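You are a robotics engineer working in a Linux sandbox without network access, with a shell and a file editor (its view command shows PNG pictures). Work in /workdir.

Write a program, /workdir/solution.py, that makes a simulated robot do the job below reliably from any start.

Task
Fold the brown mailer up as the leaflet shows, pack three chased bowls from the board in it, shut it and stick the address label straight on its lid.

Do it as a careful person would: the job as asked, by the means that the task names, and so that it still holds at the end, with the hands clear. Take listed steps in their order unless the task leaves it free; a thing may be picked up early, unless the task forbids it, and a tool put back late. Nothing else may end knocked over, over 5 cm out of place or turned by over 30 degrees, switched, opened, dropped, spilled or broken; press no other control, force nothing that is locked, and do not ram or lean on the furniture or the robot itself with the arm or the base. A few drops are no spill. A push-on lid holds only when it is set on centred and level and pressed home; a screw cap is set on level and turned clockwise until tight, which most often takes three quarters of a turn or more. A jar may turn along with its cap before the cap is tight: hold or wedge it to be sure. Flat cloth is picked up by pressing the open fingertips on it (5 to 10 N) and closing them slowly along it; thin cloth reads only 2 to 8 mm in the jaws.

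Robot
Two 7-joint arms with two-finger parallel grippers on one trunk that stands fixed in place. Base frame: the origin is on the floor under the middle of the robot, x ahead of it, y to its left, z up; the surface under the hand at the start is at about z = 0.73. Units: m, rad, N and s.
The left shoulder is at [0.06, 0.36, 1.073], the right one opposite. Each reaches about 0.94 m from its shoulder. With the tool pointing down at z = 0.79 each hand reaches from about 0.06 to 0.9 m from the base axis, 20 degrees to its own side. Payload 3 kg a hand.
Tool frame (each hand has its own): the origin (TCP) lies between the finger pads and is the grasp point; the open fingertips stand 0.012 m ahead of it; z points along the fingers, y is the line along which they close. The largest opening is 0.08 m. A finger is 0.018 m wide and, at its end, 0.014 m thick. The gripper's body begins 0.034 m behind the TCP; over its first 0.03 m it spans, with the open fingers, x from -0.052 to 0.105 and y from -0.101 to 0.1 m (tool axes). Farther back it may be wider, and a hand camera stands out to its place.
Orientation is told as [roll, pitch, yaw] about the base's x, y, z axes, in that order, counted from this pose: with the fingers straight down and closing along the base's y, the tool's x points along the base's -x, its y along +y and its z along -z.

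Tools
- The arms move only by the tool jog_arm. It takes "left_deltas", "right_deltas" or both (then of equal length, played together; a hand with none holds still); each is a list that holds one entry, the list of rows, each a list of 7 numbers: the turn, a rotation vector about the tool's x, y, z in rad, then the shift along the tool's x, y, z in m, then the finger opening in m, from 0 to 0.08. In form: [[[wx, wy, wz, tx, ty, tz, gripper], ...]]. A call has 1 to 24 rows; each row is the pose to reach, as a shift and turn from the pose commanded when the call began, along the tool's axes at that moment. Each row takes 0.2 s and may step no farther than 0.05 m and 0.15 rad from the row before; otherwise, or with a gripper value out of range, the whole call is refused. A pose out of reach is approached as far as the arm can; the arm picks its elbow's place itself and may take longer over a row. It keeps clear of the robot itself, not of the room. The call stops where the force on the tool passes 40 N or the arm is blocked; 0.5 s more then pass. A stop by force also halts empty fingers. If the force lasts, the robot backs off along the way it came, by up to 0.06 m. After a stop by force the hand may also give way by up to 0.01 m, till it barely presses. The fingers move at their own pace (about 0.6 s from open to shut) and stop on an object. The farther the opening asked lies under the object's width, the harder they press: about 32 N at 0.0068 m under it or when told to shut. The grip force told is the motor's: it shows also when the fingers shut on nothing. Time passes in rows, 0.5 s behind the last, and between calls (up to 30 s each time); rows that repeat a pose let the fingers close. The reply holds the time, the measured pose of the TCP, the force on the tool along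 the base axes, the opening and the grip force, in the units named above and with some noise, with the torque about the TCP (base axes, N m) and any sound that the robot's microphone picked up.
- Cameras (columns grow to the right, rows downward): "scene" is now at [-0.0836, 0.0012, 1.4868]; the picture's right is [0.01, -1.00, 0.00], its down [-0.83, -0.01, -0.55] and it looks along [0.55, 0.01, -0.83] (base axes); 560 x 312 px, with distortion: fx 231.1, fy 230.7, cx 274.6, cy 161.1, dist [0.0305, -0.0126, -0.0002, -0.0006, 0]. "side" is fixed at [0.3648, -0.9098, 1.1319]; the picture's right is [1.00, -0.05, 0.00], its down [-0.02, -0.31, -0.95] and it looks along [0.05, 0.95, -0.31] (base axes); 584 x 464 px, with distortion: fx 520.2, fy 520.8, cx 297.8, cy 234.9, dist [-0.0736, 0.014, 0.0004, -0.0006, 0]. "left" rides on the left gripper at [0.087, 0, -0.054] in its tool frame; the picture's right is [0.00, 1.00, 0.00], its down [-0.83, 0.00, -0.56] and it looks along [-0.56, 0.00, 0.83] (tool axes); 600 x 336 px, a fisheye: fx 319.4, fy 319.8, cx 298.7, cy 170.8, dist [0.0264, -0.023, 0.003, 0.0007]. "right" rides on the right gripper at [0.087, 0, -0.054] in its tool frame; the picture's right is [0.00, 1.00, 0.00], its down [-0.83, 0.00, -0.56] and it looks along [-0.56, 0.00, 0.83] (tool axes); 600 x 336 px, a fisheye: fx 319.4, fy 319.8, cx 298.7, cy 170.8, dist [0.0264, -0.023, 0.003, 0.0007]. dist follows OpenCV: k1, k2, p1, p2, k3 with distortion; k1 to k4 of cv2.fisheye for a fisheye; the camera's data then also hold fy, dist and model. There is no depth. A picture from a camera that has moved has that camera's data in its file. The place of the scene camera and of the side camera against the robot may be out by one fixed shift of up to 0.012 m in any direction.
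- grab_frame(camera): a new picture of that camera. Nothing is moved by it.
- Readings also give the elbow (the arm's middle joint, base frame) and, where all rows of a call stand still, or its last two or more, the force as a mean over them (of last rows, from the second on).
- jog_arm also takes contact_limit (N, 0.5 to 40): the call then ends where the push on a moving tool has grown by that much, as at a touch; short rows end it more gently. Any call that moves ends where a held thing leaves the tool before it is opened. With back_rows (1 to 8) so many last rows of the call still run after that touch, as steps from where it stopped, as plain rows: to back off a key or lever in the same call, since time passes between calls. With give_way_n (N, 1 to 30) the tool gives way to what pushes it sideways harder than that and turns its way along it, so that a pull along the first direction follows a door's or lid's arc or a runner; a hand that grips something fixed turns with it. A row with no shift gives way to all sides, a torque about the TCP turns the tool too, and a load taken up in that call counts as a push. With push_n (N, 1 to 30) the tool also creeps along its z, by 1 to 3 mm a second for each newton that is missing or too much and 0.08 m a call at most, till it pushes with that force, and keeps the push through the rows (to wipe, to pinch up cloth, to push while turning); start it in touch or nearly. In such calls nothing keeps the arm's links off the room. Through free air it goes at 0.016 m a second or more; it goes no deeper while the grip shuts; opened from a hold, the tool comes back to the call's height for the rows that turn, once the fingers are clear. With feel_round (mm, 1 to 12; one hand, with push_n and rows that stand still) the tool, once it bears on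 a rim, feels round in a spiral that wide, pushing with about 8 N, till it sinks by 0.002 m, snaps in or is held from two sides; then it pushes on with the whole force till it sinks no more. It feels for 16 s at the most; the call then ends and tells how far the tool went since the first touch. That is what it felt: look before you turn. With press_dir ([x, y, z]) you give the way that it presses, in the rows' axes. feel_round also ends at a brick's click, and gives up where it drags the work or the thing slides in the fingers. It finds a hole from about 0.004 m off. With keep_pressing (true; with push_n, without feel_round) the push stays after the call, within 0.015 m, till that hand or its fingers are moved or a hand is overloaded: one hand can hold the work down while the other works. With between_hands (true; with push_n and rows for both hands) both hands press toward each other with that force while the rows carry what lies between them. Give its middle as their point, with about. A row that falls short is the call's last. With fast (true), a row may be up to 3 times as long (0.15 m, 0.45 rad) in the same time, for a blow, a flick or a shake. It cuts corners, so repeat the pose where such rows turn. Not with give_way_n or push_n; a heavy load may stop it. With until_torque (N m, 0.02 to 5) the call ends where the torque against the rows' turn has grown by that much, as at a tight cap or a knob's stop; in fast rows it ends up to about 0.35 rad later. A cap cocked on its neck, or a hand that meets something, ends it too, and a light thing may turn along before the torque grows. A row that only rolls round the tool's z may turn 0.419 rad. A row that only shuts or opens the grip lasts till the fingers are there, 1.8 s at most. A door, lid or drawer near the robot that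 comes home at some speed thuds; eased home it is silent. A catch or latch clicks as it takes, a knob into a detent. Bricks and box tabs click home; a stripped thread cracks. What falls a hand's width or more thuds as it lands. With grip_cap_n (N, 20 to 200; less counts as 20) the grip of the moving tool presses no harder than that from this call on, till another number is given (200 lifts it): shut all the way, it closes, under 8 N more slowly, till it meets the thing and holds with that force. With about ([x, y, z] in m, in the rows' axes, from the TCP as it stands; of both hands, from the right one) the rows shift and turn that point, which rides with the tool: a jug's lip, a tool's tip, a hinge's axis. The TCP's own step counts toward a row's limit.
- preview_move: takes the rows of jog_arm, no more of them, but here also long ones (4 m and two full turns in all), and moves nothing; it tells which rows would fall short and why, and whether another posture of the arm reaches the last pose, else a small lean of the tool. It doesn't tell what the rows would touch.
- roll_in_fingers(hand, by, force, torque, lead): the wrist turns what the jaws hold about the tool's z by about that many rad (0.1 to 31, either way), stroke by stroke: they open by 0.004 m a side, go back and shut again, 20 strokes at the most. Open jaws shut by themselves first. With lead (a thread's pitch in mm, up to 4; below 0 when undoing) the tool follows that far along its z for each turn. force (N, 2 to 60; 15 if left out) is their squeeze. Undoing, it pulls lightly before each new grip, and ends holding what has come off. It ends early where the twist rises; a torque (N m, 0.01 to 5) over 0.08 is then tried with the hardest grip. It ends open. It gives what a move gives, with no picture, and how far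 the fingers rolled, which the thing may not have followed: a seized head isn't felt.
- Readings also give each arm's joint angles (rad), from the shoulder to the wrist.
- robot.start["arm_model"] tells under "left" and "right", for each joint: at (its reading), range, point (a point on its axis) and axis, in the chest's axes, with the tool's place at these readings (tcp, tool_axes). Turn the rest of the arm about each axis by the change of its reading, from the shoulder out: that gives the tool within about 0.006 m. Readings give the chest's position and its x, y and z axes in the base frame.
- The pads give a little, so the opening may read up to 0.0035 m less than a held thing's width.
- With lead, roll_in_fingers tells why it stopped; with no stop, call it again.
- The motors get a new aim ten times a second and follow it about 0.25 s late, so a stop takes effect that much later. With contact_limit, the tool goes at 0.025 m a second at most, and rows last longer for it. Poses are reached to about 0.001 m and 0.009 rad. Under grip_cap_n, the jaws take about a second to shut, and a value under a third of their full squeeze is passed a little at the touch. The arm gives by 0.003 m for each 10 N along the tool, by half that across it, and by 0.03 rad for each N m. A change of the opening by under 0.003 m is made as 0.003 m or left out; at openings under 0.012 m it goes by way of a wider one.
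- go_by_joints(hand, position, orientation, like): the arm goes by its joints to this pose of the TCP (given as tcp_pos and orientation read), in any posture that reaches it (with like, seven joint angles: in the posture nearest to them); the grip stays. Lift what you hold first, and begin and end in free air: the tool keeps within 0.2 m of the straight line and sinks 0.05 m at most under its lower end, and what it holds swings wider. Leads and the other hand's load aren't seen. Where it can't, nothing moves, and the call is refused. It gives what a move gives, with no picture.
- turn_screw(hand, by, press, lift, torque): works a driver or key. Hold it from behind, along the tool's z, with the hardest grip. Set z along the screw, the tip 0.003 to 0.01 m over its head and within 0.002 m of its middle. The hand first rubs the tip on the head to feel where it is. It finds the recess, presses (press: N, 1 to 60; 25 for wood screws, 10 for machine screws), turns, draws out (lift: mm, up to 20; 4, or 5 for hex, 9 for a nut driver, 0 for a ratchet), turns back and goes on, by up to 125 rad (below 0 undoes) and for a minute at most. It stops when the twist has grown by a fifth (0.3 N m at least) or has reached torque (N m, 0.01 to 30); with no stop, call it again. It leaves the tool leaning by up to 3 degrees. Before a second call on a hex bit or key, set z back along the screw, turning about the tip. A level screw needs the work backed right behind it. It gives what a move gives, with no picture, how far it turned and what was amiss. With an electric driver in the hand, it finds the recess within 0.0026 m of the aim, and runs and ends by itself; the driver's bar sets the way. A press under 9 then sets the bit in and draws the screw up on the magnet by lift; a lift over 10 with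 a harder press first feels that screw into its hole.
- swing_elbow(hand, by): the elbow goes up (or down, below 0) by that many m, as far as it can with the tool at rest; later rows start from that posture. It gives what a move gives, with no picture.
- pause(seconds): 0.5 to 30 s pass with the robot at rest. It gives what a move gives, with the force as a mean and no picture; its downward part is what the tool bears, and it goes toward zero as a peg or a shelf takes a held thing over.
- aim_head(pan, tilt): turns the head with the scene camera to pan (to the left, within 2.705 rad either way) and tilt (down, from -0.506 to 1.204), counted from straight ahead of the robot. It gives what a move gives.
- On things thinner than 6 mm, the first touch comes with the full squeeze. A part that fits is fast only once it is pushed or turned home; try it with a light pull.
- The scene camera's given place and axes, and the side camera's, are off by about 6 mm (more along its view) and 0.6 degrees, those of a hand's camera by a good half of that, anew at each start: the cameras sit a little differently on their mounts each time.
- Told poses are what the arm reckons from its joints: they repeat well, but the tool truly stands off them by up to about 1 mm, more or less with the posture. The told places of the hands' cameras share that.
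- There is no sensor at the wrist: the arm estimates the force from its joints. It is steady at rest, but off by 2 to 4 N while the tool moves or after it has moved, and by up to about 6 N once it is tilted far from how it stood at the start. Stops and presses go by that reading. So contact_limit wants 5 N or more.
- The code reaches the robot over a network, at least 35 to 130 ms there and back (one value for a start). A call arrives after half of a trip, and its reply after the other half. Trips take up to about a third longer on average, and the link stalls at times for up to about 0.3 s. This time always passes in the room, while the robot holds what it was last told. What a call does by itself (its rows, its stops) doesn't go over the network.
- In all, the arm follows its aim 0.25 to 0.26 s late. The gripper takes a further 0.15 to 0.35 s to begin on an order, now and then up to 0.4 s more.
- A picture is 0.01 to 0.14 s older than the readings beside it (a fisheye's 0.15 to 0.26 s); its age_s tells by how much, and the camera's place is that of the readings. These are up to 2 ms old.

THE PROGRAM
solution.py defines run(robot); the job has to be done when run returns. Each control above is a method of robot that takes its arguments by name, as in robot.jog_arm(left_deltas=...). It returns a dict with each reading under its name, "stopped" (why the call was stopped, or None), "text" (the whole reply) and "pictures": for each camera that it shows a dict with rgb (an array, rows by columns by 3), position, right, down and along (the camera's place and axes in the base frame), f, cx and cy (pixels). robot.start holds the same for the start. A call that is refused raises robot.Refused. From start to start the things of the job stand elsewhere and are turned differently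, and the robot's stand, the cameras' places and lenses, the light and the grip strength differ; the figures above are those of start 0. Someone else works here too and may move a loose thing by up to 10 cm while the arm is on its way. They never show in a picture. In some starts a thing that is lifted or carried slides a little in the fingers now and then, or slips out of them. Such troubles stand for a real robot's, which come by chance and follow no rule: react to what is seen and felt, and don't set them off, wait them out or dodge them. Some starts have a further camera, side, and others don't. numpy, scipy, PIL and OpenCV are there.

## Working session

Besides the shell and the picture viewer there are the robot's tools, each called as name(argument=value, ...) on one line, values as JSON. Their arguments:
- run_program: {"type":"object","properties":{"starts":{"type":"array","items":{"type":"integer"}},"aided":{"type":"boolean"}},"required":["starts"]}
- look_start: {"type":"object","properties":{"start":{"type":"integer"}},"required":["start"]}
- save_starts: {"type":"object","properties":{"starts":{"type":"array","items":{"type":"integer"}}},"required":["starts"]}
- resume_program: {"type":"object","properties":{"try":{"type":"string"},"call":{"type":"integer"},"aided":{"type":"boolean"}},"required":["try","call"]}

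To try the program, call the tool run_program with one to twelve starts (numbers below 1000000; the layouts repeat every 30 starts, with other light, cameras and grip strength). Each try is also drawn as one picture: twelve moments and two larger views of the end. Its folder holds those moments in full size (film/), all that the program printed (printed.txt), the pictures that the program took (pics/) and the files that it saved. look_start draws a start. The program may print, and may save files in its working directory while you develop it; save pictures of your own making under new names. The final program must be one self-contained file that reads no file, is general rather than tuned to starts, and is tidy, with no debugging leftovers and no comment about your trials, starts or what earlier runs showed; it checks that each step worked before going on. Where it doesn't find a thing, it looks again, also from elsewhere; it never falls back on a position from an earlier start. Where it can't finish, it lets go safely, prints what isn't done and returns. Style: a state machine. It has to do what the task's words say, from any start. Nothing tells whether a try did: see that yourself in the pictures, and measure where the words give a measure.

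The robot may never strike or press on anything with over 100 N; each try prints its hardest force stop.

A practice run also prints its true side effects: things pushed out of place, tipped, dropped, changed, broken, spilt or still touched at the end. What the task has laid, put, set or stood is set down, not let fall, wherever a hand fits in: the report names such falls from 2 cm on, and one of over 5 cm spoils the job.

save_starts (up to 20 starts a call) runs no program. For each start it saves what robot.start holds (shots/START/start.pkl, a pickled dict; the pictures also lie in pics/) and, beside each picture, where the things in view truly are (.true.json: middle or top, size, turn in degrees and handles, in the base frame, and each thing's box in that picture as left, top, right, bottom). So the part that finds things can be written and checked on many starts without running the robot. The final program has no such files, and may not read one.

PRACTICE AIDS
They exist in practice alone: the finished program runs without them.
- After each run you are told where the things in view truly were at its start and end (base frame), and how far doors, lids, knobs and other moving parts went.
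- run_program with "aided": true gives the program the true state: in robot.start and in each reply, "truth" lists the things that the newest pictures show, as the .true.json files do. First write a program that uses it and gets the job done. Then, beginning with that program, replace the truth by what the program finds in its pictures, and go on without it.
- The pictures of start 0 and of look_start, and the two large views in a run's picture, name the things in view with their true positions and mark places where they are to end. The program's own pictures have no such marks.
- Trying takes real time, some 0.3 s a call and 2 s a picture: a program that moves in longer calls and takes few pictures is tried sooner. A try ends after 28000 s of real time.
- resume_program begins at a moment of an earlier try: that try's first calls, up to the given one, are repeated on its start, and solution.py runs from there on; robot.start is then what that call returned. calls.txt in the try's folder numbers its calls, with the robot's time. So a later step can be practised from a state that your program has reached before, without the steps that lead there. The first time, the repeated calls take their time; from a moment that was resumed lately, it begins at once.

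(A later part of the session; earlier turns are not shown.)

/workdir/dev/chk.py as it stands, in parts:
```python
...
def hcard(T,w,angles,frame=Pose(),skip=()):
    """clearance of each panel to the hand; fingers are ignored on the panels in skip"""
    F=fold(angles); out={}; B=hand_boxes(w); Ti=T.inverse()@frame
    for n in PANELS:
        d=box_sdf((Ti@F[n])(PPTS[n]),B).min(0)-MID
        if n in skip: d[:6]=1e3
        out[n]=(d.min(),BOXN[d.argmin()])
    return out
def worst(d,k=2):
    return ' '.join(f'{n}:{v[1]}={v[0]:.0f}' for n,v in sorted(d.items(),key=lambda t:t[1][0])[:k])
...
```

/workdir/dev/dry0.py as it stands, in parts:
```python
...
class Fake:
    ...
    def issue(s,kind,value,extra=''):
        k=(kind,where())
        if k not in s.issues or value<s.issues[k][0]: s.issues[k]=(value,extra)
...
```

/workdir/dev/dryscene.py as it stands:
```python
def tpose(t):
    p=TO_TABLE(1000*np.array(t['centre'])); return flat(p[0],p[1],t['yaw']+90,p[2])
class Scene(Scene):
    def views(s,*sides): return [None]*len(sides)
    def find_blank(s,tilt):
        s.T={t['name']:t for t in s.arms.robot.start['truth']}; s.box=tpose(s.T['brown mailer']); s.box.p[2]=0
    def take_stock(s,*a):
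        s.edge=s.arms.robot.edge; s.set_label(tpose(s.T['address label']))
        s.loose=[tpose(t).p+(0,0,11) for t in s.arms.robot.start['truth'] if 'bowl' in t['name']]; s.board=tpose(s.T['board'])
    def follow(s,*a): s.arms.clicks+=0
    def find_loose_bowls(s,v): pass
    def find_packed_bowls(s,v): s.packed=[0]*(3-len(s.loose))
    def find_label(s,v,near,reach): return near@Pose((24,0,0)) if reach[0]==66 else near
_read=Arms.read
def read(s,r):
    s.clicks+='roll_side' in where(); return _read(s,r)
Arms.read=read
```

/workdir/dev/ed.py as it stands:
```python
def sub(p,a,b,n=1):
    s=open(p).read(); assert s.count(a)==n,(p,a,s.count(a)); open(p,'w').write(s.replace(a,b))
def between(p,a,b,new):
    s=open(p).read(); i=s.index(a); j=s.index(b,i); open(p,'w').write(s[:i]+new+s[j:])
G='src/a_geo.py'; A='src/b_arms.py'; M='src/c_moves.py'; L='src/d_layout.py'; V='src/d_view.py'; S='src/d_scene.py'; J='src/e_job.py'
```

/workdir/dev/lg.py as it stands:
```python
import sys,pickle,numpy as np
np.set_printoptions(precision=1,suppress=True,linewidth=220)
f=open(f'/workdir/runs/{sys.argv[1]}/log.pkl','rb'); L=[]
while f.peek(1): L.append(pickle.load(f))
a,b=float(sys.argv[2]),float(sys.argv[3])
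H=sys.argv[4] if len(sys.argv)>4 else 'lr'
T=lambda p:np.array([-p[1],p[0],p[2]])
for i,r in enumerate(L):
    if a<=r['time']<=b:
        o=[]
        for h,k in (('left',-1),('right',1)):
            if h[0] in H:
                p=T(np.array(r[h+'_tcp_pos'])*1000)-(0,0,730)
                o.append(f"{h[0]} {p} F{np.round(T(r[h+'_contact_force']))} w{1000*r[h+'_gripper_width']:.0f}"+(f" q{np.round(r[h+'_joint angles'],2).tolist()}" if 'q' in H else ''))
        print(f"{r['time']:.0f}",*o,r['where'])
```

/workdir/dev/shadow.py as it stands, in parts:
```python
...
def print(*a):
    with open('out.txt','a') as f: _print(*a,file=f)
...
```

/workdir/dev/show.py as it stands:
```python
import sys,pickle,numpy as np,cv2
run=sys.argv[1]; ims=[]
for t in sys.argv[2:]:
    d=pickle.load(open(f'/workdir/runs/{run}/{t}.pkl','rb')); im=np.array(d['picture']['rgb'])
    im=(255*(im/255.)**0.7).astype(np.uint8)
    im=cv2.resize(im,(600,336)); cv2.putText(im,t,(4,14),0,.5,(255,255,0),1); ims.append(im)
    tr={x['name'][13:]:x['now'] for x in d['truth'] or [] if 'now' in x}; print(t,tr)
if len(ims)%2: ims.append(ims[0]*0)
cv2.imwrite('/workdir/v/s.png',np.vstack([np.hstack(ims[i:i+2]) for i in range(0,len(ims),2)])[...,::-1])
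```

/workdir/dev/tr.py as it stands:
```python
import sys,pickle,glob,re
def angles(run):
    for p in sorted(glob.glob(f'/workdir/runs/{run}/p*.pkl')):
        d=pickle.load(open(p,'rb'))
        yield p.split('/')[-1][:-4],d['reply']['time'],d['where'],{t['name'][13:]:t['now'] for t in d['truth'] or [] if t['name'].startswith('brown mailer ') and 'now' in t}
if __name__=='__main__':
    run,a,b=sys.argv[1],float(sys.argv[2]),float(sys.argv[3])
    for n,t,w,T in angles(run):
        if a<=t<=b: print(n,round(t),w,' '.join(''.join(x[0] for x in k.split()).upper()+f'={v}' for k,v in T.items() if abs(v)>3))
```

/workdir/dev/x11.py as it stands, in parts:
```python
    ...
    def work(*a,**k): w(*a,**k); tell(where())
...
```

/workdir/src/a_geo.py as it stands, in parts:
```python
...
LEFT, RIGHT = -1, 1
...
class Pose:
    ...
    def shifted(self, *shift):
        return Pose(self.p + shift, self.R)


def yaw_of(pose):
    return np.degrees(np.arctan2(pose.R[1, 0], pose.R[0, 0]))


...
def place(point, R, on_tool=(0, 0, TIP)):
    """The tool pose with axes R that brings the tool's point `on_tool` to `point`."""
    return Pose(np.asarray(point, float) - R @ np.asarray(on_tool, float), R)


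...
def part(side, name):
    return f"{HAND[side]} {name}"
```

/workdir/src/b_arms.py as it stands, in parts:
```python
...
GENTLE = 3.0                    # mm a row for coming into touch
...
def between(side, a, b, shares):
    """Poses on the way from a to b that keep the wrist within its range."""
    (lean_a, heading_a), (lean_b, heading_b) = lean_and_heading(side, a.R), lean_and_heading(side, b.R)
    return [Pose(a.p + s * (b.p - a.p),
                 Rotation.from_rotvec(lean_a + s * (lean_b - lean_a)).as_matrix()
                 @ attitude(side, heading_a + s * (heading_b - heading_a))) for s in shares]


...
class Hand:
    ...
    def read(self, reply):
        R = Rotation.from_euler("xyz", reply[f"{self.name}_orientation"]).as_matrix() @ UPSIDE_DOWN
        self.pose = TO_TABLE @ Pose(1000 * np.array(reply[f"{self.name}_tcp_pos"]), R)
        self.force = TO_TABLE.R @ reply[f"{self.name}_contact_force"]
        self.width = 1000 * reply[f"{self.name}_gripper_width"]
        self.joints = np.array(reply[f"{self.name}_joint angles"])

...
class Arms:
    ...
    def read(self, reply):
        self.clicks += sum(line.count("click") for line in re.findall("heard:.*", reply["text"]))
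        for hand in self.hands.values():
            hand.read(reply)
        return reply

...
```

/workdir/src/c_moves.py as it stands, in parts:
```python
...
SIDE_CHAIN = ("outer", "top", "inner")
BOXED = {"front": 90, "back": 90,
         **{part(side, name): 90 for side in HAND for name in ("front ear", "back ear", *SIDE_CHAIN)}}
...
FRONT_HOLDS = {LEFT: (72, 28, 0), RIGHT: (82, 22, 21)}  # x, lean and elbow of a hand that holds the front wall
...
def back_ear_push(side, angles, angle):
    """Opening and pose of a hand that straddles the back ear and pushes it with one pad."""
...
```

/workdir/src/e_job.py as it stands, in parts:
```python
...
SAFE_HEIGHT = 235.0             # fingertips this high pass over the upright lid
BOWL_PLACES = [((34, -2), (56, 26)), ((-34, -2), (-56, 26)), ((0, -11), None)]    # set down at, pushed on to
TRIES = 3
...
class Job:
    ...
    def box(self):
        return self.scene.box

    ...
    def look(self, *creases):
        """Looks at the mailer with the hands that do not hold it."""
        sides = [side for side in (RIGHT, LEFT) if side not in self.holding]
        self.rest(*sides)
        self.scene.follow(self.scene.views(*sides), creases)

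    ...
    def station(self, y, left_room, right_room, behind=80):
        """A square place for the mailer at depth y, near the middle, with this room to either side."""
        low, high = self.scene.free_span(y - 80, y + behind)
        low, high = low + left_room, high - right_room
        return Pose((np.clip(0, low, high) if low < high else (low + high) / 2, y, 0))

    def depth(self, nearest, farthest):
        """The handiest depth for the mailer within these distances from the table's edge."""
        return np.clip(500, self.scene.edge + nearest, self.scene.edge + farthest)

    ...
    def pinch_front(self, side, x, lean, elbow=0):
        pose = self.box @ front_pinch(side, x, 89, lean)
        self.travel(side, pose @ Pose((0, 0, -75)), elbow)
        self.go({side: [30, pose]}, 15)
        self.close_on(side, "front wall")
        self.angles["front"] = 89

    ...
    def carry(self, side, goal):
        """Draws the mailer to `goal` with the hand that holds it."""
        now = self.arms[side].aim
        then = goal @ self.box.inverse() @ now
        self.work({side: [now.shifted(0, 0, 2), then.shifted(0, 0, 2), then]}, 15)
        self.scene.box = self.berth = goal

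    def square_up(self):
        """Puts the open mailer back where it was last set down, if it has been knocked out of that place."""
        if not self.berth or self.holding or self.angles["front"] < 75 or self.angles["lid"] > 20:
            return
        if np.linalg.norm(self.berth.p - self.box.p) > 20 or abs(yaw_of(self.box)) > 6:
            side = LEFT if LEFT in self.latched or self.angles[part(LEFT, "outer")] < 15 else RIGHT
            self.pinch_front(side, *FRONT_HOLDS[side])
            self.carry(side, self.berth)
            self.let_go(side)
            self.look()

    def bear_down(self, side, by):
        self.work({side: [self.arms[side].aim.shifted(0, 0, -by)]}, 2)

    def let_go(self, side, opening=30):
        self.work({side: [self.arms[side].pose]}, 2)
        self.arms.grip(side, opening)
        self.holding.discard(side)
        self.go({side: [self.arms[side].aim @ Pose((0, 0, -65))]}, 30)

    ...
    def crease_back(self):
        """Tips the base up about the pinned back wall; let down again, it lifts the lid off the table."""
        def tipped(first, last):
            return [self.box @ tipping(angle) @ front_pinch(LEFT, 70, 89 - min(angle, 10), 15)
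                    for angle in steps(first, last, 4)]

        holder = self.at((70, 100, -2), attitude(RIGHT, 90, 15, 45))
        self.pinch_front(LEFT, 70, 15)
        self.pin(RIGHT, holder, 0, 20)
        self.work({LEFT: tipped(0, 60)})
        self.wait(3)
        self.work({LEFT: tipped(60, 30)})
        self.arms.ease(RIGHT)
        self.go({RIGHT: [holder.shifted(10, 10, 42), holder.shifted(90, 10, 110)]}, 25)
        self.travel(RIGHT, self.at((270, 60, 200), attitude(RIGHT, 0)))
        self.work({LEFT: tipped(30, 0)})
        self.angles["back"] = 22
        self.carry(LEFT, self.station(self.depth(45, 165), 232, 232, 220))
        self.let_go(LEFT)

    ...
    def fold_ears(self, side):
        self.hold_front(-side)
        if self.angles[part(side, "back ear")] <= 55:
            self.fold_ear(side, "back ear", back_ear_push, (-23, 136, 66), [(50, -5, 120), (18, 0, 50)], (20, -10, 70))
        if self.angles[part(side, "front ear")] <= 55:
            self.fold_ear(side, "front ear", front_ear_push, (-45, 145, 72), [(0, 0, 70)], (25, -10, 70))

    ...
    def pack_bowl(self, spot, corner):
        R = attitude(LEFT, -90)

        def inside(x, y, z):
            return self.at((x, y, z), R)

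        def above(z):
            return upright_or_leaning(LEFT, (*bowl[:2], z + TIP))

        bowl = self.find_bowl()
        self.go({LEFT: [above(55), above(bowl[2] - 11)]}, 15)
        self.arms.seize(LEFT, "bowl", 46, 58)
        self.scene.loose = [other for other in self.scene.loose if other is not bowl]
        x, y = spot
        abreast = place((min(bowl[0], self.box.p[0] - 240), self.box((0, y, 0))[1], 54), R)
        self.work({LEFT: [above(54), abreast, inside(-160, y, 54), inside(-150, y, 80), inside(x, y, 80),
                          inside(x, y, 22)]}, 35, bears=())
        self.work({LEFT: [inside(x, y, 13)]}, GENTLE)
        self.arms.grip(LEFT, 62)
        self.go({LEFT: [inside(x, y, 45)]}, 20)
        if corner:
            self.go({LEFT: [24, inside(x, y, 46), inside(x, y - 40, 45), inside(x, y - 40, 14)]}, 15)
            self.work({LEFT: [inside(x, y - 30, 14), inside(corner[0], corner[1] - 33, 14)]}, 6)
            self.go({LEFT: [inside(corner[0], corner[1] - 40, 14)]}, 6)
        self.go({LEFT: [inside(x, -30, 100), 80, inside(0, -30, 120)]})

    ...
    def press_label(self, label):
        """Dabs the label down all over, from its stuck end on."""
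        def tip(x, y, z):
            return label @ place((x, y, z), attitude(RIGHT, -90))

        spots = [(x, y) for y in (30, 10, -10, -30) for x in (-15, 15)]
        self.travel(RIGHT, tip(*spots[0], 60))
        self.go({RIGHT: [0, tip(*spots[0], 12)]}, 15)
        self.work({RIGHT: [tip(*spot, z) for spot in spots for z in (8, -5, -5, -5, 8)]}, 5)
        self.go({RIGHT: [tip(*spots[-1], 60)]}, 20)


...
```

View /workdir/v/s.png

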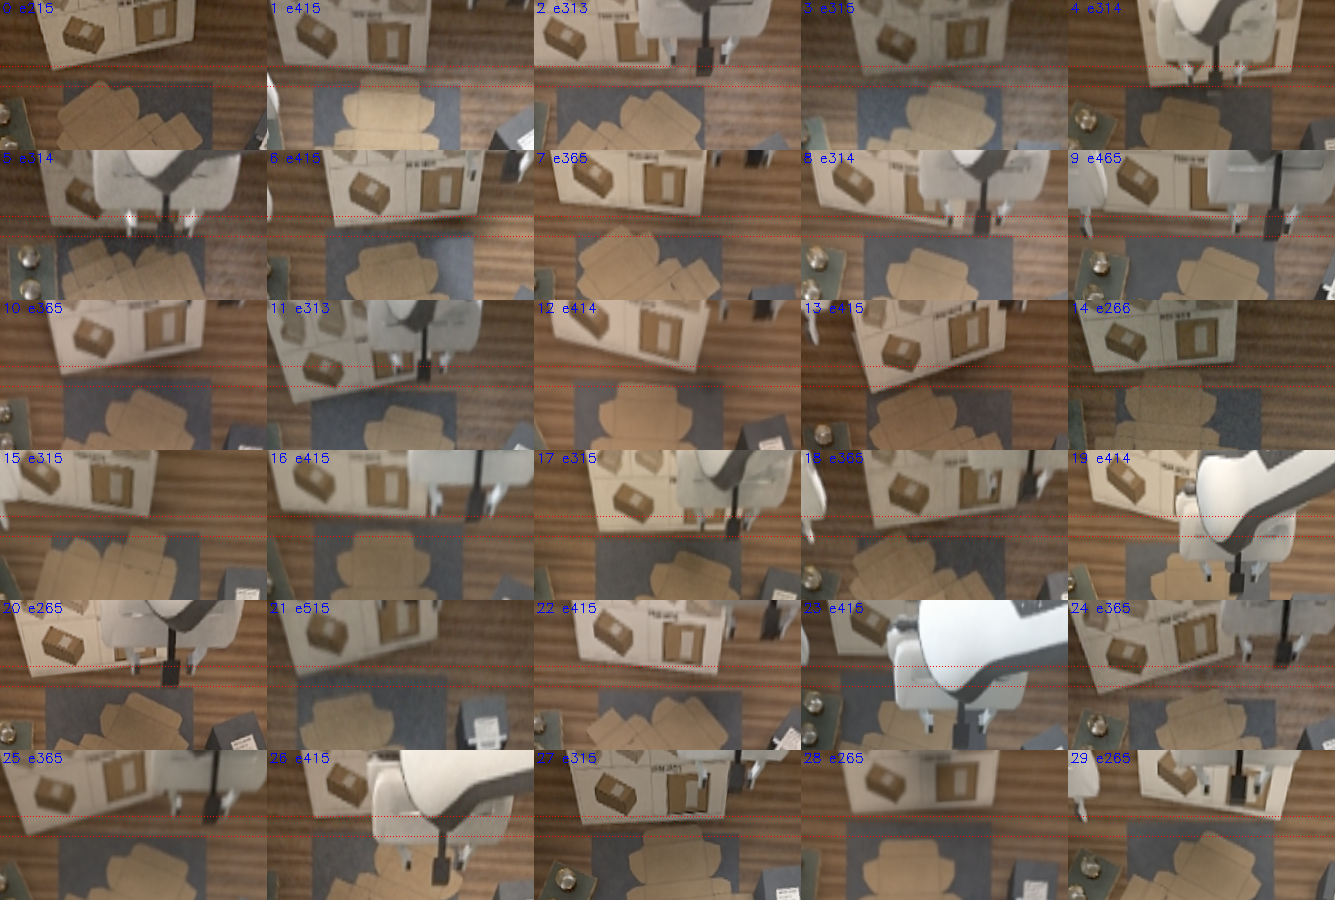

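```bash
cd /workdir && cat dev/dry.py dev/dry0.py | head -150
```

```text
exec(open('/workdir/dev/dry0.py').read())
import io,contextlib
if os.environ.get('EL'): EL.update(eval(os.environ['EL']))
for arg in sys.argv[1].split(','):
    n,e=arg.split(':'); r=Fake(int(n),float(e),len(sys.argv)>2); r.job=Job(r)
    with contextlib.redirect_stdout(io.StringIO()) as out:
        try: r.job.run()
        except Failed as t: print('FAILED',t)
    print(f'== {arg} t={r.st["time"]:.0f} calls={r.calls} swings={r.swings}',*[l for l in out.getvalue().split('\n') if l.startswith(('Not','FAIL','Trouble'))])
    G={}
    for (kind,w),(v,x) in r.issues.items():
        if not ('card' in kind and v>-2.5): G.setdefault(kind,[]).append((v,x,w))
    for kind,L in G.items():
        seen={}
        for v,x,w in L:
            k=w.split('<')[0].split(':')[0]
            if k not in seen or v<seen[k][0]: seen[k]=(v,x,w)
        print('  '+kind+':',' | '.join(f'{v:.0f} {x} @{w}' for v,x,w in list(seen.values())[:5]),f'(+{len(seen)-5})'*(len(seen)>5))
"""joint-level dry run: dry.py layout edge [card]"""
import sys,pickle,json,glob,os
os.chdir('/workdir')
for f in 'src/a_geo.py src/b_arms.py src/c_moves.py src/d_layout.py src/d_view.py src/d_scene.py dev/chk.py dev/dev2.py dev/dryscene.py src/e_job.py'.split(): exec(compile(open(f).read(),f,'exec'))
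DRY=True
class Fake:
    class Refused(Exception): pass
    def __init__(s,n,edge,card):
        s.start=pickle.load(open(f'shots/{n}/start.pkl','rb')); s.edge=edge; s.card=card; s.issues={}; s.rec=[]
        T={}
        for f in glob.glob(f'shots/{n}/pics/*.true.json'):
            d=json.load(open(f))
            for t in (d if isinstance(d,list) else d['things']): T[t['name']+(str(t['centre']) if 'bowl' in t['name'] else '')]=t
        if 'board' not in T:
            b=sorted(t['centre'] for k,t in T.items() if 'bowl' in k); T['board']={'name':'board','centre':np.mean(b,0),'yaw':np.degrees(np.arctan2(b[-1][1]-b[0][1],b[-1][0]-b[0][0]))-90}
        s.start['truth']=list(T.values()); s.st={k:v for k,v in s.start.items() if k not in('truth','pictures')}; s.st.update(text='',stopped=None); s.calls=0; s.swings=0
        s.q={h:np.array(s.st[h+'_joint angles']) for h in HAND.values()}; s.w={h:80 for h in s.q}; s.lim={h:np.array(s.start['arm_model'][h]['range']).T for h in s.q}
    def issue(s,kind,value,extra=''):
        k=(kind,where())
        if k not in s.issues or value<s.issues[k][0]: s.issues[k]=(value,extra)
    def ik(s,h,q,p,R):
        lo,hi=s.lim[h]; q=np.array(q,float)
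        for _ in range(40):
            P,A,t,Q=fk(h,q); e=np.r_[p-t,0.3*Rotation.from_matrix(R@Q.T).as_rotvec()]
            if np.linalg.norm(e)<1e-4: break
            J=np.vstack([np.cross(A,t-P).T,A.T*0.3])
            for _ in range(2):
                d=J.T@np.linalg.solve(J@J.T+1e-4*np.eye(6),e); J=J*~((q+d<lo+.03)|(q+d>hi-.03))
            q=np.clip(q+d*min(1,0.1/np.abs(d).max()),lo+.03,hi-.03)
        if np.linalg.norm(e)>2e-3: s.issue('REACH '+h,-1000*np.linalg.norm(e),str(np.round(q,1)))
        m=np.minimum(q-lo,hi-q)
        if m.min()<0.06: s.issue('limit '+h,m.min(),f'j{m.argmin()+1}')
        return q
    def tell(s):
        for h,q in s.q.items():
            _,_,t,R=fk(h,q); s.st[h+'_tcp_pos']=list(t); s.st[h+'_orientation']=list(Rotation.from_matrix(R@UPSIDE_DOWN).as_euler('xyz')); s.st[h+'_joint angles']=list(q)
        return dict(s.st)
    def check(s,free):
        g=gap(s.q['left'],s.q['right'])
        if g[0]<20: s.issue('gap',g[0],f'{g[1]}/{g[2]}')
        T={}
        for h,q in s.q.items():
            P,_,t,R=fk(h,q); T[h]=TO_TABLE@Pose(1000*t,R); W=TO_TABLE(1000*P)
            if h=='left' and W[3,0]<-450: s.issue('elbow',W[3,0])
            if W[5,1]<70 and abs(W[5,0])<260: s.issue('trunk '+h,W[5,1],str(W[5].round()))
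            if s.card:
                sc=s.job.scene; pts,l=hand_pts(s.w[h]); Q=T[h](pts)
                if Q[l>=4][:,2].min()<4 and Q[l>=4][Q[l>=4][:,2]<4][:,1].max()>s.edge: s.issue('table '+h,Q[l>=4][:,2].min())
                if sc.feeder:
                    d=np.maximum(distance_to(sc.feeder,FEEDER,Q),Q[:,2]-75).min()
                    if d<14: s.issue('feeder '+h,d)
                    d=min(np.maximum(np.linalg.norm(Q[:,:2]-b[:2],axis=1)-27,Q[:,2]-32).min() for b in sc.loose+[vec(0,0,0)])
                    if d<6 and 'pack' not in where(): s.issue('bowl '+h,d)
                if free and h in free and T[h].p[2]<330:
                    n,(d,b)=min(hcard(T[h],s.w[h],sc.angles,sc.box).items(),key=lambda t:t[1][0])
                    if d<3: s.issue('card '+h,d,f'{n}:{b}')
        if np.linalg.norm(T['left'].p-T['right'].p)<300:
            d=hh(T['left'],s.w['left'],T['right'],s.w['right'])
            if d[0]<6: s.issue('hands',*d)
    def jog_arm(s,**kw):
        s.calls+=1; base={h:fk(h,s.q[h])[2:] for h in s.q}; rows={h:np.array(kw[h+'_deltas'][0]) for h in s.q if h+'_deltas' in kw}
        f=sys._getframe(); free=False
        while f: free|=f.f_code.co_name=='go'; f=f.f_back
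        n=len(next(iter(rows.values()))); assert n<=24
        for i in range(n):
            for h,r in rows.items():
                prev=r[i-1] if i else np.zeros(7); r=r[i]
                assert np.linalg.norm(r[3:6]-prev[3:6])<=0.05,'shift'; assert (Rotation.from_rotvec(prev[:3]).inv()*Rotation.from_rotvec(r[:3])).magnitude()<=0.15,'turn'; assert 0<=r[6]<=0.08
                t,R=base[h]; s.q[h]=s.ik(h,s.q[h],t+R@r[3:6],R@Rotation.from_rotvec(r[:3]).as_matrix()); s.w[h]=r[6]*1000
                k=where(); s.st[h+'_gripper_width']=r[6] or (0.052 if 'pack' in k else 0.009 if 'hold_wall' in k else 0.0003 if 'label' in k else 0.003)
            s.rec.append(('row',where(),{h:(base[h][0]+base[h][1]@r[i][3:6],base[h][1]@Rotation.from_rotvec(r[i][:3]).as_matrix()) for h,r in rows.items()}))
            if s.card is not None: s.check(free and rows)
        s.st['time']+=0.5+0.2*n; return s.tell()
    def go_by_joints(s,hand,position,orientation,like):
        s.swings+=1; q0=s.q[hand]; q1=s.ik(hand,like,np.array(position),Rotation.from_euler('xyz',orientation).as_matrix()@UPSIDE_DOWN)
        a,b=fk(hand,q0)[2],fk(hand,q1)[2]
        for u in np.linspace(0,1,7)[1:]:
            s.q[hand]=q0+u*(q1-q0); p=fk(hand,s.q[hand])[2]; d=1000*segd(p,p,a,b+1e-6)
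            if d>45: s.issue('bulge',-d,hand)
            if p[2]<min(a[2],b[2])-0.02: s.issue('sinks',1000*(p[2]-min(a[2],b[2])),hand)
            s.check([hand])
        s.st['time']+=2.5; return s.tell()
    def pause(s,seconds): s.st['time']+=seconds; return s.tell()
    def aim_head(s,**k): return s.tell()
    def grab_frame(s,camera): s.st['time']+=0.2; return {}
```

```bash
cd /workdir && nproc && python3 - <<'EOF'
exec(open('dev/ed.py').read())
sub('dev/dry0.py',"                if sc.feeder:\n","""                k=np.abs(Q[:,0]+50)<280
                if k.any():
                    d=((s.edge+440+Q[k,2]*0.728-Q[k,1])*0.808).min()
                    if d<15: s.issue('leaflet '+h,d)
                if sc.feeder:
""")
EOF
(python3 dev/dry.py 0:215 card > v/d1.txt &  python3 dev/dry.py 20:265 card > v/d2.txt & python3 dev/dry.py 4:314 card > v/d3.txt & python3 dev/dry.py 7:365 card > v/d4.txt; wait); cat v/d[1-4].txt | cut -c1-420
```

```text
2
== 0:215 t=839 calls=274 swings=119
  card right: -3 front:tip @let_go:4<crease_front:17 | -3 right wing:body @lift_back:8<succeeds:2 | -15 right inner:body @press_tabs_home:10<fold_side:10 
  leaflet right: -43  @lift_back:8<succeeds:2 
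  gap: 4 l6/fork @fold_ear:11<fold_ears:3 | 19 body/body @fold_tuck:9<succeeds:2 
  card left: -15 left inner:body @press_tabs_home:10<fold_side:10 
  feeder right: 11  @raise_side:12<succeeds:2 | 10  @take_label:12<stick_label:8 
  leaflet left: -5  @shut:20<succeeds:2 
== 20:265 t=836 calls=274 swings=118
  card right: -3 front:tip @let_go:4<crease_front:17 | -3 right wing:body @lift_back:8<succeeds:2 | -15 right inner:body @press_tabs_home:10<fold_side:10 
  leaflet right: -43  @lift_back:8<succeeds:2 
  card left: -15 left inner:body @press_tabs_home:10<fold_side:10 
  gap: 19 body/body @fold_tuck:9<succeeds:2 
  feeder right: 10  @take_label:12<stick_label:8 
== 4:314 t=823 calls=274 swings=114
  gap: 17 fork/l7 @lift_front:17<succeeds:2 | 19 body/body @fold_tuck:9<succeeds:2 
  card right: -3 front:tip @let_go:4<crease_front:17 | -3 right wing:body @lift_back:8<succeeds:2 | -15 right inner:body @press_tabs_home:10<fold_side:10 
  leaflet right: -43  @lift_back:8<succeeds:2 
  card left: -15 left inner:body @press_tabs_home:10<fold_side:10 
  sinks: -22 right @rest:2<look:3 
  feeder right: 10  @take_label:12<stick_label:8 
== 7:365 t=823 calls=276 swings=112
  leaflet right: 12  @slide:7<bring_to_edge:10 | -19  @lift_back:8<succeeds:2 
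  card right: -3 front:tip @let_go:4<crease_front:17 | -3 right wing:body @lift_back:8<succeeds:2 | -15 right inner:body @press_tabs_home:10<fold_side:10 
  card left: -15 left inner:body @press_tabs_home:10<fold_side:10 
  sinks: -22 right @rest:2<look:3 
  gap: 19 body/body @fold_tuck:9<succeeds:2 
  feeder right: 10  @take_label:12<stick_label:8 
```

```bash
cd /workdir && python3 - <<'EOF'
exec(open('dev/ed.py').read())
sub(J,"""        self.carry(LEFT, self.station(self.depth(45, 165), 232, 232, 220))""","""        self.carry(LEFT, self.station(self.depth(45, 100), 232, 232, 220))""")
sub(J,'''        """The handiest depth for the mailer within these distances from the table's edge."""
        return np.clip(500, self.scene.edge + nearest, self.scene.edge + farthest)''','''        """The handiest depth for the mailer within these distances from the table's edge. The farthest
        keeps the hands off the leaflet that stands behind the work."""
        return max(np.clip(HANDY_DEPTH, self.scene.edge + nearest, self.scene.edge + farthest), CRAMPED_DEPTH)''')
sub(J,"BOWL_PLACES =","HANDY_DEPTH, CRAMPED_DEPTH = 500.0, 365.0   # where the arms work best, and where the elbows run out of room\nBOWL_PLACES =")
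EOF
(python3 dev/dry.py 0:215,20:265,28:265 card > v/d1.txt &  python3 dev/dry.py 4:314,7:365,6:415 card > v/d2.txt; wait); cat v/d[1-2].txt | grep -v "card " | cut -c1-420
```

```text
== 0:215 t=846 calls=274 swings=121
  leaflet right: -31  @lift_back:8<succeeds:2 
  bulge: -57 right @pinch_front:2<hold_front:4 
  REACH right: -7 [ 2.8 -0.4 -1.9  2.7  1.8 -0.1 -2.6] @pinch_front:3<hold_front:4 | -75 [ 2.8 -1.  -2.1  2.   2.5 -0.5 -3.6] @raise_side:11<succeeds:2 | -30 [ 2.8 -0.9 -2.3  2.7  0.4 -0.5 -1.5] @let_go:1<leave_front_leaning:5 
  limit right: 0 j6 @pinch_front:3<hold_front:4 | 0 j6 @close_on:1<pinch_front:4 | 0 j1 @carry:4<hold_front:5 | 0 j7 @raise_side:11<succeeds:2 | 0 j1 @leave_front_leaning:3<fold_side:4 (+1)
  gap: -20 fork/fork @fold_ear:11<fold_ears:3 | 19 body/body @fold_tuck:9<succeeds:2 
  table right: 0  @let_go:1<leave_front_leaning:5 
  feeder right: 11  @raise_side:12<succeeds:2 | 10  @take_label:12<stick_label:8 
  leaflet left: -5  @shut:20<succeeds:2 
== 20:265 t=830 calls=274 swings=115
  leaflet right: 10  @lift_back:8<succeeds:2 
  gap: 14 l6/fork @fold_ear:11<fold_ears:3 | 19 body/body @fold_tuck:9<succeeds:2 
  feeder right: 10  @take_label:12<stick_label:8 
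== 28:265 t=819 calls=274 swings=110
  leaflet right: 10  @lift_back:8<succeeds:2 
  gap: 7 l6/fork @fold_ear:11<fold_ears:3 | 19 body/body @fold_tuck:9<succeeds:2 
  feeder right: 12  @raise_side:12<succeeds:2 | 10  @take_label:12<stick_label:8 
== 4:314 t=835 calls=274 swings=118
  gap: 17 fork/l7 @lift_front:17<succeeds:2 | 19 body/body @fold_tuck:9<succeeds:2 
  leaflet right: 10  @lift_back:8<succeeds:2 
  sinks: -29 right @rest:2<look:3 
  feeder right: 10  @take_label:12<stick_label:8 
== 7:365 t=831 calls=275 swings=115
  leaflet right: 12  @slide:7<bring_to_edge:10 | 10  @lift_back:8<succeeds:2 
  sinks: -23 right @rest:2<look:3 
  gap: 19 body/body @fold_tuck:9<succeeds:2 
  feeder right: 10  @take_label:12<stick_label:8 
== 6:415 t=812 calls=276 swings=109
  sinks: -22 right @rest:2<look:3 
  gap: 19 body/body @fold_tuck:9<succeeds:2 
  feeder right: 10  @take_label:12<stick_label:8 
```

```bash
cd /workdir && dev/o 104_start42 200 | grep -n -B6 -A6 "OVER" | cut -c1-200; python3 dev/lg.py 104_start42 448 460 r | cut -c1-200; dev/o 104_start33 200 | grep "OVER";  dev/o 104_start49 200 | grep -B3 -A3 "OVER"
```

```text
23-   <26 t376> M=-4,500,1 d=1,-1,1 e=-2,0,1 q0.9 F=78(88) LBE=75(86) LO=41 RBE=0(-9)
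24-   !! stopped in row 2 (left hand): the held thing left the tool; the commanded pose is now the measured one t=399 roll_side:29<fold_side:10
25-   !! heard: click, click t=413 press_tabs_home:12<fold_side:11
26-   <28 t434> M=-2,503,1 d=2,2,0 e=-1,-0,0 q1.2 F=90 B=90 LO=89(90) LT=90(86)
27-fold the right ears in, attempt 1
28-   <29 t450> M=-99,501,1 d=-0,1,1 e=-1,1,1 q1.1
29:   !! stopped in row 6 (right hand): OVER t=457 fold_ear:10<fold_ears:3
30-Trouble: stopped in row 6 (right hand): the force on the tool passed its limit at 40 N 
31-   <31 t474> M=-98,501,0 d=1,1,-0 e=-1,1,0 q1.1 RFE=-29(-30) RBE=-10
32-fold the right ears in, attempt 2
33-   <32 t489> M=-99,499,0 d=-0,-1,0 e=-1,0,0 q1.1
34-   <33 t529> M=-99,501,0 d=0,2,0 e=-1,1,0 q1.1 RFE=83(83) RBE=76
35-raise the right side, attempt 1
449 r [ 61.6 390.6 246.7] F[-2.  0. -1.] w30 rest:2<look:3
450 r [ 61.4 390.2 246.9] F[-2.  0. -1.] w30 look:4<hold_front:7
453 r [ 80.  466.3 199.4] F[-1. -0. -1.] w30 fold_ear:9<fold_ears:3
455 r [ 98.4 540.9 152.1] F[-2. -3. -1.] w30 fold_ear:9<fold_ears:3
457 r [ 68.4 545.2  88.8] F[ 1. -0. -0.] w80 fold_ear:10<fold_ears:3
459 r [ 98.3 539.9 152.8] F[-1. -2. -2.] w80 succeeds:2<withdraw:10
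   !! stopped in row 4 (right hand): OVER t=943 press_label:8<stick_label:14
   packed 43,22 -49,23
   <42> loose -383,706(e4)
   <43> loose -383,706(e4)
   !! stopped in row 3 (left hand): OVER t=660 pack_bowl:17<pack:6
   <45 t667> M=2,501,1 d=0,-0,0 e=-0,0,1 q0.9
   packed 44,26 -2,-7 -50,22
   <47 t674> M=1,503,0 d=-1,1,-0 e=-1,2,0 q1.0
```

```bash
cd /workdir && sed -i 's/500.0, 365.0/500.0, 380.0/' src/e_job.py && cat > dev/v16.py <<'EOF'
exec(open('/workdir/dev/v0.py').read())
exec(open('dev/chk.py').read())
side=RIGHT
for way_in in ([(50,-5,120),(18,0,50)],):
  for back in (86,90,93):
    A={**BOXED,'back':back,**{part(side,n):0 for n in SIDE_CHAIN},'right back ear':-10,'right front ear':-29}
    op,start=back_ear_push(side,{**A,'back':90},-23)
    pts=[start.shifted(*s) for s in way_in]+[start]
    print('back',back,start.p,op)
    for a,b in zip(pts,pts[1:]):
        for T in between(side,a,b,(.25,.5,.75,1)):
            print('   ',(T.p-start.p).round(),worst(hcard(T,op,A),3))
EOF
python3 dev/v16.py; python3 dev/show.py 104_start42 p29_right p30_right;  python3 dev/tr.py 104_start42 448 476 | cut -c1-250 | head
```

```text
back 86 [147.4  42.7  32. ] 80.0
    [ 42.  -4. 102.] right wing:tip=36 lid:block=63 tuck:block=65
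    [34. -2. 85.] right wing:block=29 lid:block=53 tuck:block=57
    [26. -1. 68.] right wing:block=18 lid:block=45 right back ear:tip=49
    [18.  0. 50.] right wing:block=14 right back ear:tip=32 lid:block=36
    [14.  0. 38.] right wing:body=11 right back ear:tip=20 lid:block=32
    [ 9.  0. 25.] right wing:body=9 right back ear:tip=12 lid:block=28
    [ 4.  0. 13.] right wing:body2=8 right back ear:tip=11 lid:block=23
    [0. 0. 0.] right wing:body2=3 right back ear:fin=10 right top:tip=12
back 90 [147.4  42.7  32. ] 80.0
    [ 42.  -4. 102.] right wing:tip=39 lid:block=59 tuck:block=61
    [34. -2. 85.] right wing:block=23 lid:block=49 tuck:block=53
    [26. -1. 68.] right wing:block=8 lid:block=41 tuck:block=48
    [18.  0. 50.] right wing:block=6 right back ear:tip=33 lid:block=33
    [14.  0. 38.] right wing:block=5 right back ear:tip=22 lid:block=29
    [ 9.  0. 25.] right wing:block=4 right back ear:tip=15 lid:block=24
    [ 4.  0. 13.] right wing:block=4 right back ear:tip=14 lid:block=20
    [0. 0. 0.] right wing:body2=4 right top:tip=12 right outer:tip=12
back 93 [147.4  42.7  32. ] 80.0
    [ 42.  -4. 102.] right wing:block=40 lid:block=58 tuck:block=60
    [34. -2. 85.] right wing:block=21 lid:block=48 tuck:block=52
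    [26. -1. 68.] right wing:block=2 lid:block=40 tuck:block=47
    [18.  0. 50.] right wing:block=-1 lid:block=32 right back ear:tip=34
    [14.  0. 38.] right wing:block=-1 right back ear:tip=23 lid:block=28
    [ 9.  0. 25.] right wing:block=-1 right back ear:tip=17 lid:block=23
    [ 4.  0. 13.] right wing:block=-1 right back ear:tip=16 lid:block=19
    [0. 0. 0.] right wing:block=-0 right top:tip=12 right outer:tip=12
p29_right {'left front ear': 89.5, 'left inner wall': 92.9, 'left wall top': 86.3, 'left outer wall': 89.5, 'front wall': 89.5, 'left back ear': 89.5, 'back wall': 91.4, 'left lid wing': 0.2, 'lid': 1.1, 'right front ear': -29.5}
p30_right {'right lid wing': 1.0, 'left lid wing': 0.2, 'right front ear': -29.5, 'left wall top': 86.3, 'tuck flap': -1.2, 'left front ear': 89.5, 'left outer wall': 89.5, 'left inner wall': 92.9, 'lid': 1.1, 'right wall top': -0.0}
p29_right 450 look:4<hold_front:7 LFE=89.5 LIW=92.9 LWT=86.3 LOW=89.5 FW=89.5 LBE=89.5 BW=91.4 RFE=-29.5
p30_right 474 look:4<succeeds:2 RFE=-29.5 LWT=86.3 LFE=89.5 LOW=89.5 LIW=92.9
p31_left 474 look:4<succeeds:2 RFE=-29.5 LWT=86.3 LFE=89.5 LOW=89.5 LIW=92.9
```

```bash
cd /workdir && sed -i 's/for way_in in (\[(50,-5,120),(18,0,50)\],)/for way_in in ([(52,-12,120),(22,-8,48)],)/; s/for back in (86,90,93)/for back in (82,93)/' dev/v16.py && python3 dev/v16.py; python3 dev/lg.py 104_start49 650 664 l | cut -c1-200; python3 dev/lg.py 104_start33 936 950 r | cut -c1-200; dev/o 104_start33 | tail -12 | cut -c1-200
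```

```text
back 82 [147.4  42.7  32. ] 80.0
    [ 44. -11. 102.] right wing:tip=36 lid:block=74 tuck:block=77
    [ 37. -10.  84.] right wing:tip=29 lid:block=65 right back ear:tip=68
    [30. -9. 66.] right wing:body=25 right back ear:tip=49 lid:block=57
    [22. -8. 48.] right wing:body=18 right back ear:tip=30 lid:block=49
    [16. -6. 36.] right wing:body=13 right back ear:tip=17 lid:block=43
    [11. -4. 24.] right back ear:tip=6 right wing:body=10 right inner:tip=36
    [ 6. -2. 12.] right back ear:tip=6 right wing:body2=7 right inner:tip=24
    [0. 0. 0.] right wing:body2=2 right back ear:fin=7 right top:tip=12
back 93 [147.4  42.7  32. ] 80.0
    [ 44. -11. 102.] right wing:tip=41 lid:block=61 tuck:block=63
    [ 37. -10.  84.] right wing:block=23 lid:block=52 tuck:block=56
    [30. -9. 66.] right wing:block=9 lid:block=45 right back ear:tip=49
    [22. -8. 48.] right wing:block=7 right back ear:tip=30 lid:block=37
    [16. -6. 36.] right wing:block=5 right back ear:tip=19 lid:block=32
    [11. -4. 24.] right wing:block=3 right back ear:tip=13 lid:block=26
    [ 6. -2. 12.] right wing:block=1 right back ear:tip=13 lid:block=20
    [0. 0. 0.] right wing:block=-0 right top:tip=12 right outer:tip=12
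651 l [-383.3  705.6   32.3] F[ 0.  1. -1.] w80 pack_bowl:10<pack:6
653 l [-383.3  705.6   32.3] F[0. 0. 0.] w52 pack_bowl:11<pack:6
658 l [  1.5 488.8  32.1] F[ 0.  1. -2.] w52 pack_bowl:15<pack:6
660 l [  1.4 489.1  25.5] F[-0.  1. -2.] w52 pack_bowl:17<pack:6
660 l [  1.3 489.1  25.5] F[-0.  1. -2.] w52 pack_bowl:17<pack:6
661 l [  1.2 490.2  25.4] F[ 0.  0. -1.] w52 pack_bowl:17<pack:6
662 l [  1.4 490.3  24.4] F[ 1.  1. -1.] w62 pack_bowl:18<pack:6
663 l [  0.6 490.1  56. ] F[-0.  1. -1.] w62 pack_bowl:19<pack:6
937 r [159.9 401.6 246.9] F[-0. -1. -0.] w10 label_on_lid:1<stick_label:11
940 r [  8.4 540.  125.7] F[-1. -2. -1.] w10 press_label:6<stick_label:14
941 r [  7.9 540.4  78.7] F[ 0. -2.  0.] w0 press_label:7<stick_label:14
943 r [  8.7 539.8  67.2] F[ 0. -2.  1.] w0 press_label:8<stick_label:14
943 r [  8.7 539.8  67.2] F[-0. -1. -0.] w0 press_label:8<stick_label:14
949 r [ 26.9 532.8  74.3] F[-0. -0. -0.] w0 press_label:8<stick_label:14
bend the lid forward, attempt 1
   <55 t830> M=0,511,-0 d=-1,6,0 e=0,1,-0 q1.2 L=46 LT=90(84) RT=90(83)
shut the lid, attempt 1
   <57 t876> M=1,509,0 d=0,-2,0 e=1,-1,0 q1.1 L=92 LT=90(84) RT=90(83) RI=90(96)
stick the label on, attempt 1
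   <58> label -0,0,-0 e=[ 0.6 -1.7  0. ] y-0 t0
   <59 t900> M=-0,511,0 d=-1,2,0 e=-0,1,0 q1.3 T=73(88) LT=90(84) RT=90(83) RI=90(96)
   <59> label 1,1,1 e=[ 0.7  1.1 -0.8] y0 t47
   <61 t934> M=1,510,0 d=1,-2,-0 e=1,-0,0 q1.1 L=92 LT=90(84) RT=90(83) RI=90(96)
   <63> label 23,1,1 e=[ 0.8 -0.7  0.2] y1 t2
   !! stopped in row 4 (right hand): OVER t=943 press_label:8<stick_label:14
   <65 t973> M=-1,512,0 d=-2,3,0 e=1,0,0 q1.0 L=92 LT=90(84) RT=90(83) RI=90(96)
```

```bash
cd /workdir && python3 - <<'EOF'
exec(open('dev/ed.py').read())
sub(J,"[(50, -5, 120), (18, 0, 50)]","[(52, -12, 120), (22, -8, 48)]")
sub(J,"self.work({LEFT: [inside(x, y, 13)]}, GENTLE)","self.work({LEFT: [inside(x, y, 13)]}, 1.5)")
sub(J,"for z in (8, -5, -5, -5, 8)]}, 5)","for z in (8, 3, 1, -1, -3, -5, -5, 8)]}, 5)")
EOF
(python3 dev/dry.py 0:215,29:265 card > v/d1.txt &  python3 dev/dry.py 12:414,21:515 card > v/d2.txt; wait); cat v/d[1-2].txt | cut -c1-300; dev/mk3
```

```text
== 0:215 t=843 calls=275 swings=119
  card right: -3 front:tip @let_go:4<crease_front:17 | -3 right wing:body @lift_back:8<succeeds:2 | -15 right inner:body @press_tabs_home:10<fold_side:10 
  leaflet right: -43  @lift_back:8<succeeds:2 
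  gap: 4 l6/fork @fold_ear:11<fold_ears:3 | 19 body/body @fold_tuck:9<succeeds:2 
  card left: -15 left inner:body @press_tabs_home:10<fold_side:10 
  feeder right: 11  @raise_side:12<succeeds:2 | 10  @take_label:12<stick_label:8 
  leaflet left: -5  @shut:20<succeeds:2 
== 29:265 t=830 calls=277 swings=112
  leaflet left: 8  @slide:7<bring_to_edge:10 
  card right: -6 right front ear:fin @let_go:4<leave_front_leaning:5 | -3 right wing:body @lift_back:8<succeeds:2 | -15 right inner:body @press_tabs_home:10<fold_side:10 
  leaflet right: -3  @lift_back:8<succeeds:2 
  limit right: 0 j1 @pinch_front:3<hold_front:4 | 0 j1 @close_on:1<pinch_front:4 | 0 j1 @carry:4<hold_front:5 | 0 j1 @raise_side:11<succeeds:2 | 0 j1 @leave_front_leaning:3<fold_side:4 (+1)
  gap: -22 fork/l6 @fold_ear:11<fold_ears:3 | 19 body/body @fold_tuck:9<succeeds:2 
  REACH right: -85 [ 2.8 -1.  -2.1  2.   2.5 -0.5 -3.6] @raise_side:11<succeeds:2 | -39 [ 2.8 -0.9 -2.3  2.6  0.4 -0.5 -1.6] @let_go:1<leave_front_leaning:5 
  table right: -5  @let_go:1<leave_front_leaning:5 
  card left: -15 left inner:body @press_tabs_home:10<fold_side:10 
  feeder right: 10  @take_label:12<stick_label:8 
== 12:414 t=820 calls=275 swings=110
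  card right: -3 front:tip @let_go:4<crease_front:17 | -3 right wing:body @lift_back:8<succeeds:2 | -15 right inner:body @press_tabs_home:10<fold_side:10 
  card left: -15 left inner:body @press_tabs_home:10<fold_side:10 
  sinks: -22 right @rest:2<look:3 
  gap: 19 body/body @fold_tuck:9<succeeds:2 
  feeder right: 13  @fold_wing:8<succeeds:2 | 10  @take_label:12<stick_label:8 
== 21:515 t=815 calls=276 swings=107
  card right: -3 front:tip @let_go:4<crease_front:17 | -3 right wing:body @lift_back:8<succeeds:2 | -15 right inner:body @press_tabs_home:10<fold_side:10 
  feeder right: 14  @lift_back:8<succeeds:2 | 12  @fold_wing:7<succeeds:2 | 10  @take_label:12<stick_label:8 
  limit left: 0 j7 @fold_ear:10<fold_ears:5 | 0 j6 @fold_tuck:9<succeeds:2 
  card left: -15 left inner:body @press_tabs_home:10<fold_side:10 
  REACH left: -2 [ 1.7  1.1 -1.2  2.4  0.  -0.5 -0.4] @fold_tuck:9<succeeds:2 
  gap: 19 body/body @fold_tuck:9<succeeds:2 | 14 fork/body @shut:14<succeeds:2 
```

```bash
cd /workdir && python3 - <<'EOF'
exec(open('dev/ed.py').read())
between(J,"    def square_up(self):","    def bear_down(",'''    def move_to(self, goal):
        side = LEFT if LEFT in self.latched or self.angles[part(LEFT, "outer")] < 15 else RIGHT
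        self.pinch_front(side, *FRONT_HOLDS[side])
        self.carry(side, goal)
        self.let_go(side)
        self.look()

    def square_up(self):
        """Puts the open mailer back where it was last set down, if it has been knocked out of that place."""
        if not self.berth or self.holding or self.angles["front"] < 75 or self.angles["lid"] > 20:
            return
        if np.linalg.norm(self.berth.p - self.box.p) > 20 or abs(yaw_of(self.box)) > 6:
            self.move_to(self.berth)

''')
sub(J,'''        self.pinch_front(side, *FRONT_HOLDS[side])
        self.carry(side, self.station(self.depth(65, 260), *((240, 232) if side == RIGHT else (120, 326))))
''','''        goal = self.station(self.depth(65, 260), *((240, 232) if side == RIGHT else (120, 326)))
        if self.box.p[1] < goal.p[1] - 50:
            self.move_to(goal)
        self.pinch_front(side, *FRONT_HOLDS[side])
        self.carry(side, goal)
''')
EOF
(python3 dev/dry.py 0:215,29:265,28:265,4:314,3:315 card > v/d1.txt &  python3 dev/dry.py 14:266,20:265,8:314,11:313,7:365 card > v/d2.txt; wait); cat v/d[1-2].txt | grep -v "card " | cut -c1-300; dev/mk3
```

```text
== 0:215 t=867 calls=282 swings=126
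  leaflet right: -43  @lift_back:8<succeeds:2 
  sinks: -44 right @rest:2<look:3 
  feeder right: 11  @raise_side:12<succeeds:2 | 10  @take_label:12<stick_label:8 
  gap: 19 body/body @fold_tuck:9<succeeds:2 
  leaflet left: -5  @shut:20<succeeds:2 
== 29:265 t=856 calls=284 swings=121
  leaflet left: 8  @slide:7<bring_to_edge:10 
  leaflet right: -3  @lift_back:8<succeeds:2 
  bulge: -78 left @pinch_front:2<move_to:2 
  sinks: -53 left @pinch_front:2<move_to:2 | -35 left @rest:2<look:3 
  limit left: 0 j6 @pinch_front:3<move_to:2 | 0 j6 @close_on:1<pinch_front:4 | 0 j6 @carry:4<move_to:3 | 0 j6 @let_go:4<move_to:4 
  elbow: -504  @rest:2<look:3 
  gap: 19 body/body @fold_tuck:9<succeeds:2 
  feeder right: 10  @take_label:12<stick_label:8 
== 28:265 t=844 calls=282 swings=116
  leaflet right: -3  @lift_back:8<succeeds:2 
  feeder right: 12  @raise_side:12<succeeds:2 | 10  @take_label:12<stick_label:8 
  gap: 19 body/body @fold_tuck:9<succeeds:2 
== 4:314 t=850 calls=282 swings=120
  gap: 17 fork/l7 @lift_front:17<succeeds:2 | 19 body/body @fold_tuck:9<succeeds:2 
  leaflet right: 10  @lift_back:8<succeeds:2 
  sinks: -21 right @rest:2<look:3 
  feeder right: 10  @take_label:12<stick_label:8 
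== 3:315 t=845 calls=282 swings=117
  gap: 17 fork/l7 @lift_front:17<succeeds:2 | 19 body/body @fold_tuck:9<succeeds:2 
  leaflet right: 10  @lift_back:8<succeeds:2 
  sinks: -21 right @rest:2<look:3 
  feeder right: 10  @take_label:12<stick_label:8 
== 14:266 t=849 calls=282 swings=118
  leaflet left: 11  @slide:7<bring_to_edge:10 
  leaflet right: -2  @lift_back:8<succeeds:2 
  sinks: -22 right @rest:2<look:3 
  feeder right: 11  @raise_side:12<succeeds:2 | 10  @take_label:12<stick_label:8 
  gap: 19 body/body @fold_tuck:9<succeeds:2 
== 20:265 t=860 calls=282 swings=123
  leaflet right: -3  @lift_back:8<succeeds:2 
  bulge: -168 left @pinch_front:2<move_to:2 | -102 left @rest:2<look:3 
  sinks: -115 left @pinch_front:2<move_to:2 | -79 left @rest:2<look:3 
  elbow: -670  @pinch_front:2<move_to:2 | -641  @close_on:1<pinch_front:4 | -641  @carry:4<move_to:3 | -639  @let_go:4<move_to:4 | -643  @rest:2<look:3 
  limit left: 0 j2 @pinch_front:3<move_to:2 | 0 j2 @close_on:1<pinch_front:4 | 0 j2 @carry:4<move_to:3 | 0 j2 @let_go:1<move_to:4 
  gap: 19 body/body @fold_tuck:9<succeeds:2 
  feeder right: 10  @take_label:12<stick_label:8 
== 8:314 t=863 calls=282 swings=125
  gap: 17 fork/l7 @lift_front:17<succeeds:2 | 19 body/body @fold_tuck:9<succeeds:2 
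  leaflet right: 10  @lift_back:8<succeeds:2 
  bulge: -56 left @pinch_front:2<move_to:2 
  elbow: -482  @let_go:4<move_to:4 | -482  @rest:2<look:3 
  sinks: -21 right @rest:2<look:3 
  feeder right: 10  @take_label:12<stick_label:8 
== 11:313 t=857 calls=282 swings=122
  gap: 17 fork/l7 @lift_front:17<succeeds:2 | 19 body/body @fold_tuck:9<succeeds:2 
  leaflet right: 10  @lift_back:8<succeeds:2 
  bulge: -56 left @pinch_front:2<move_to:2 
  sinks: -20 left @pinch_front:2<move_to:2 | -22 right @rest:2<look:3 
  elbow: -482  @let_go:4<move_to:4 | -482  @rest:2<look:3 
  feeder right: 11  @raise_side:12<succeeds:2 | 10  @take_label:12<stick_label:8 
== 7:365 t=834 calls=276 swings=115
  leaflet right: 12  @slide:7<bring_to_edge:10 | 10  @lift_back:8<succeeds:2 
  sinks: -23 right @rest:2<look:3 
  gap: 19 body/body @fold_tuck:9<succeeds:2 
  feeder right: 10  @take_label:12<stick_label:8 
```

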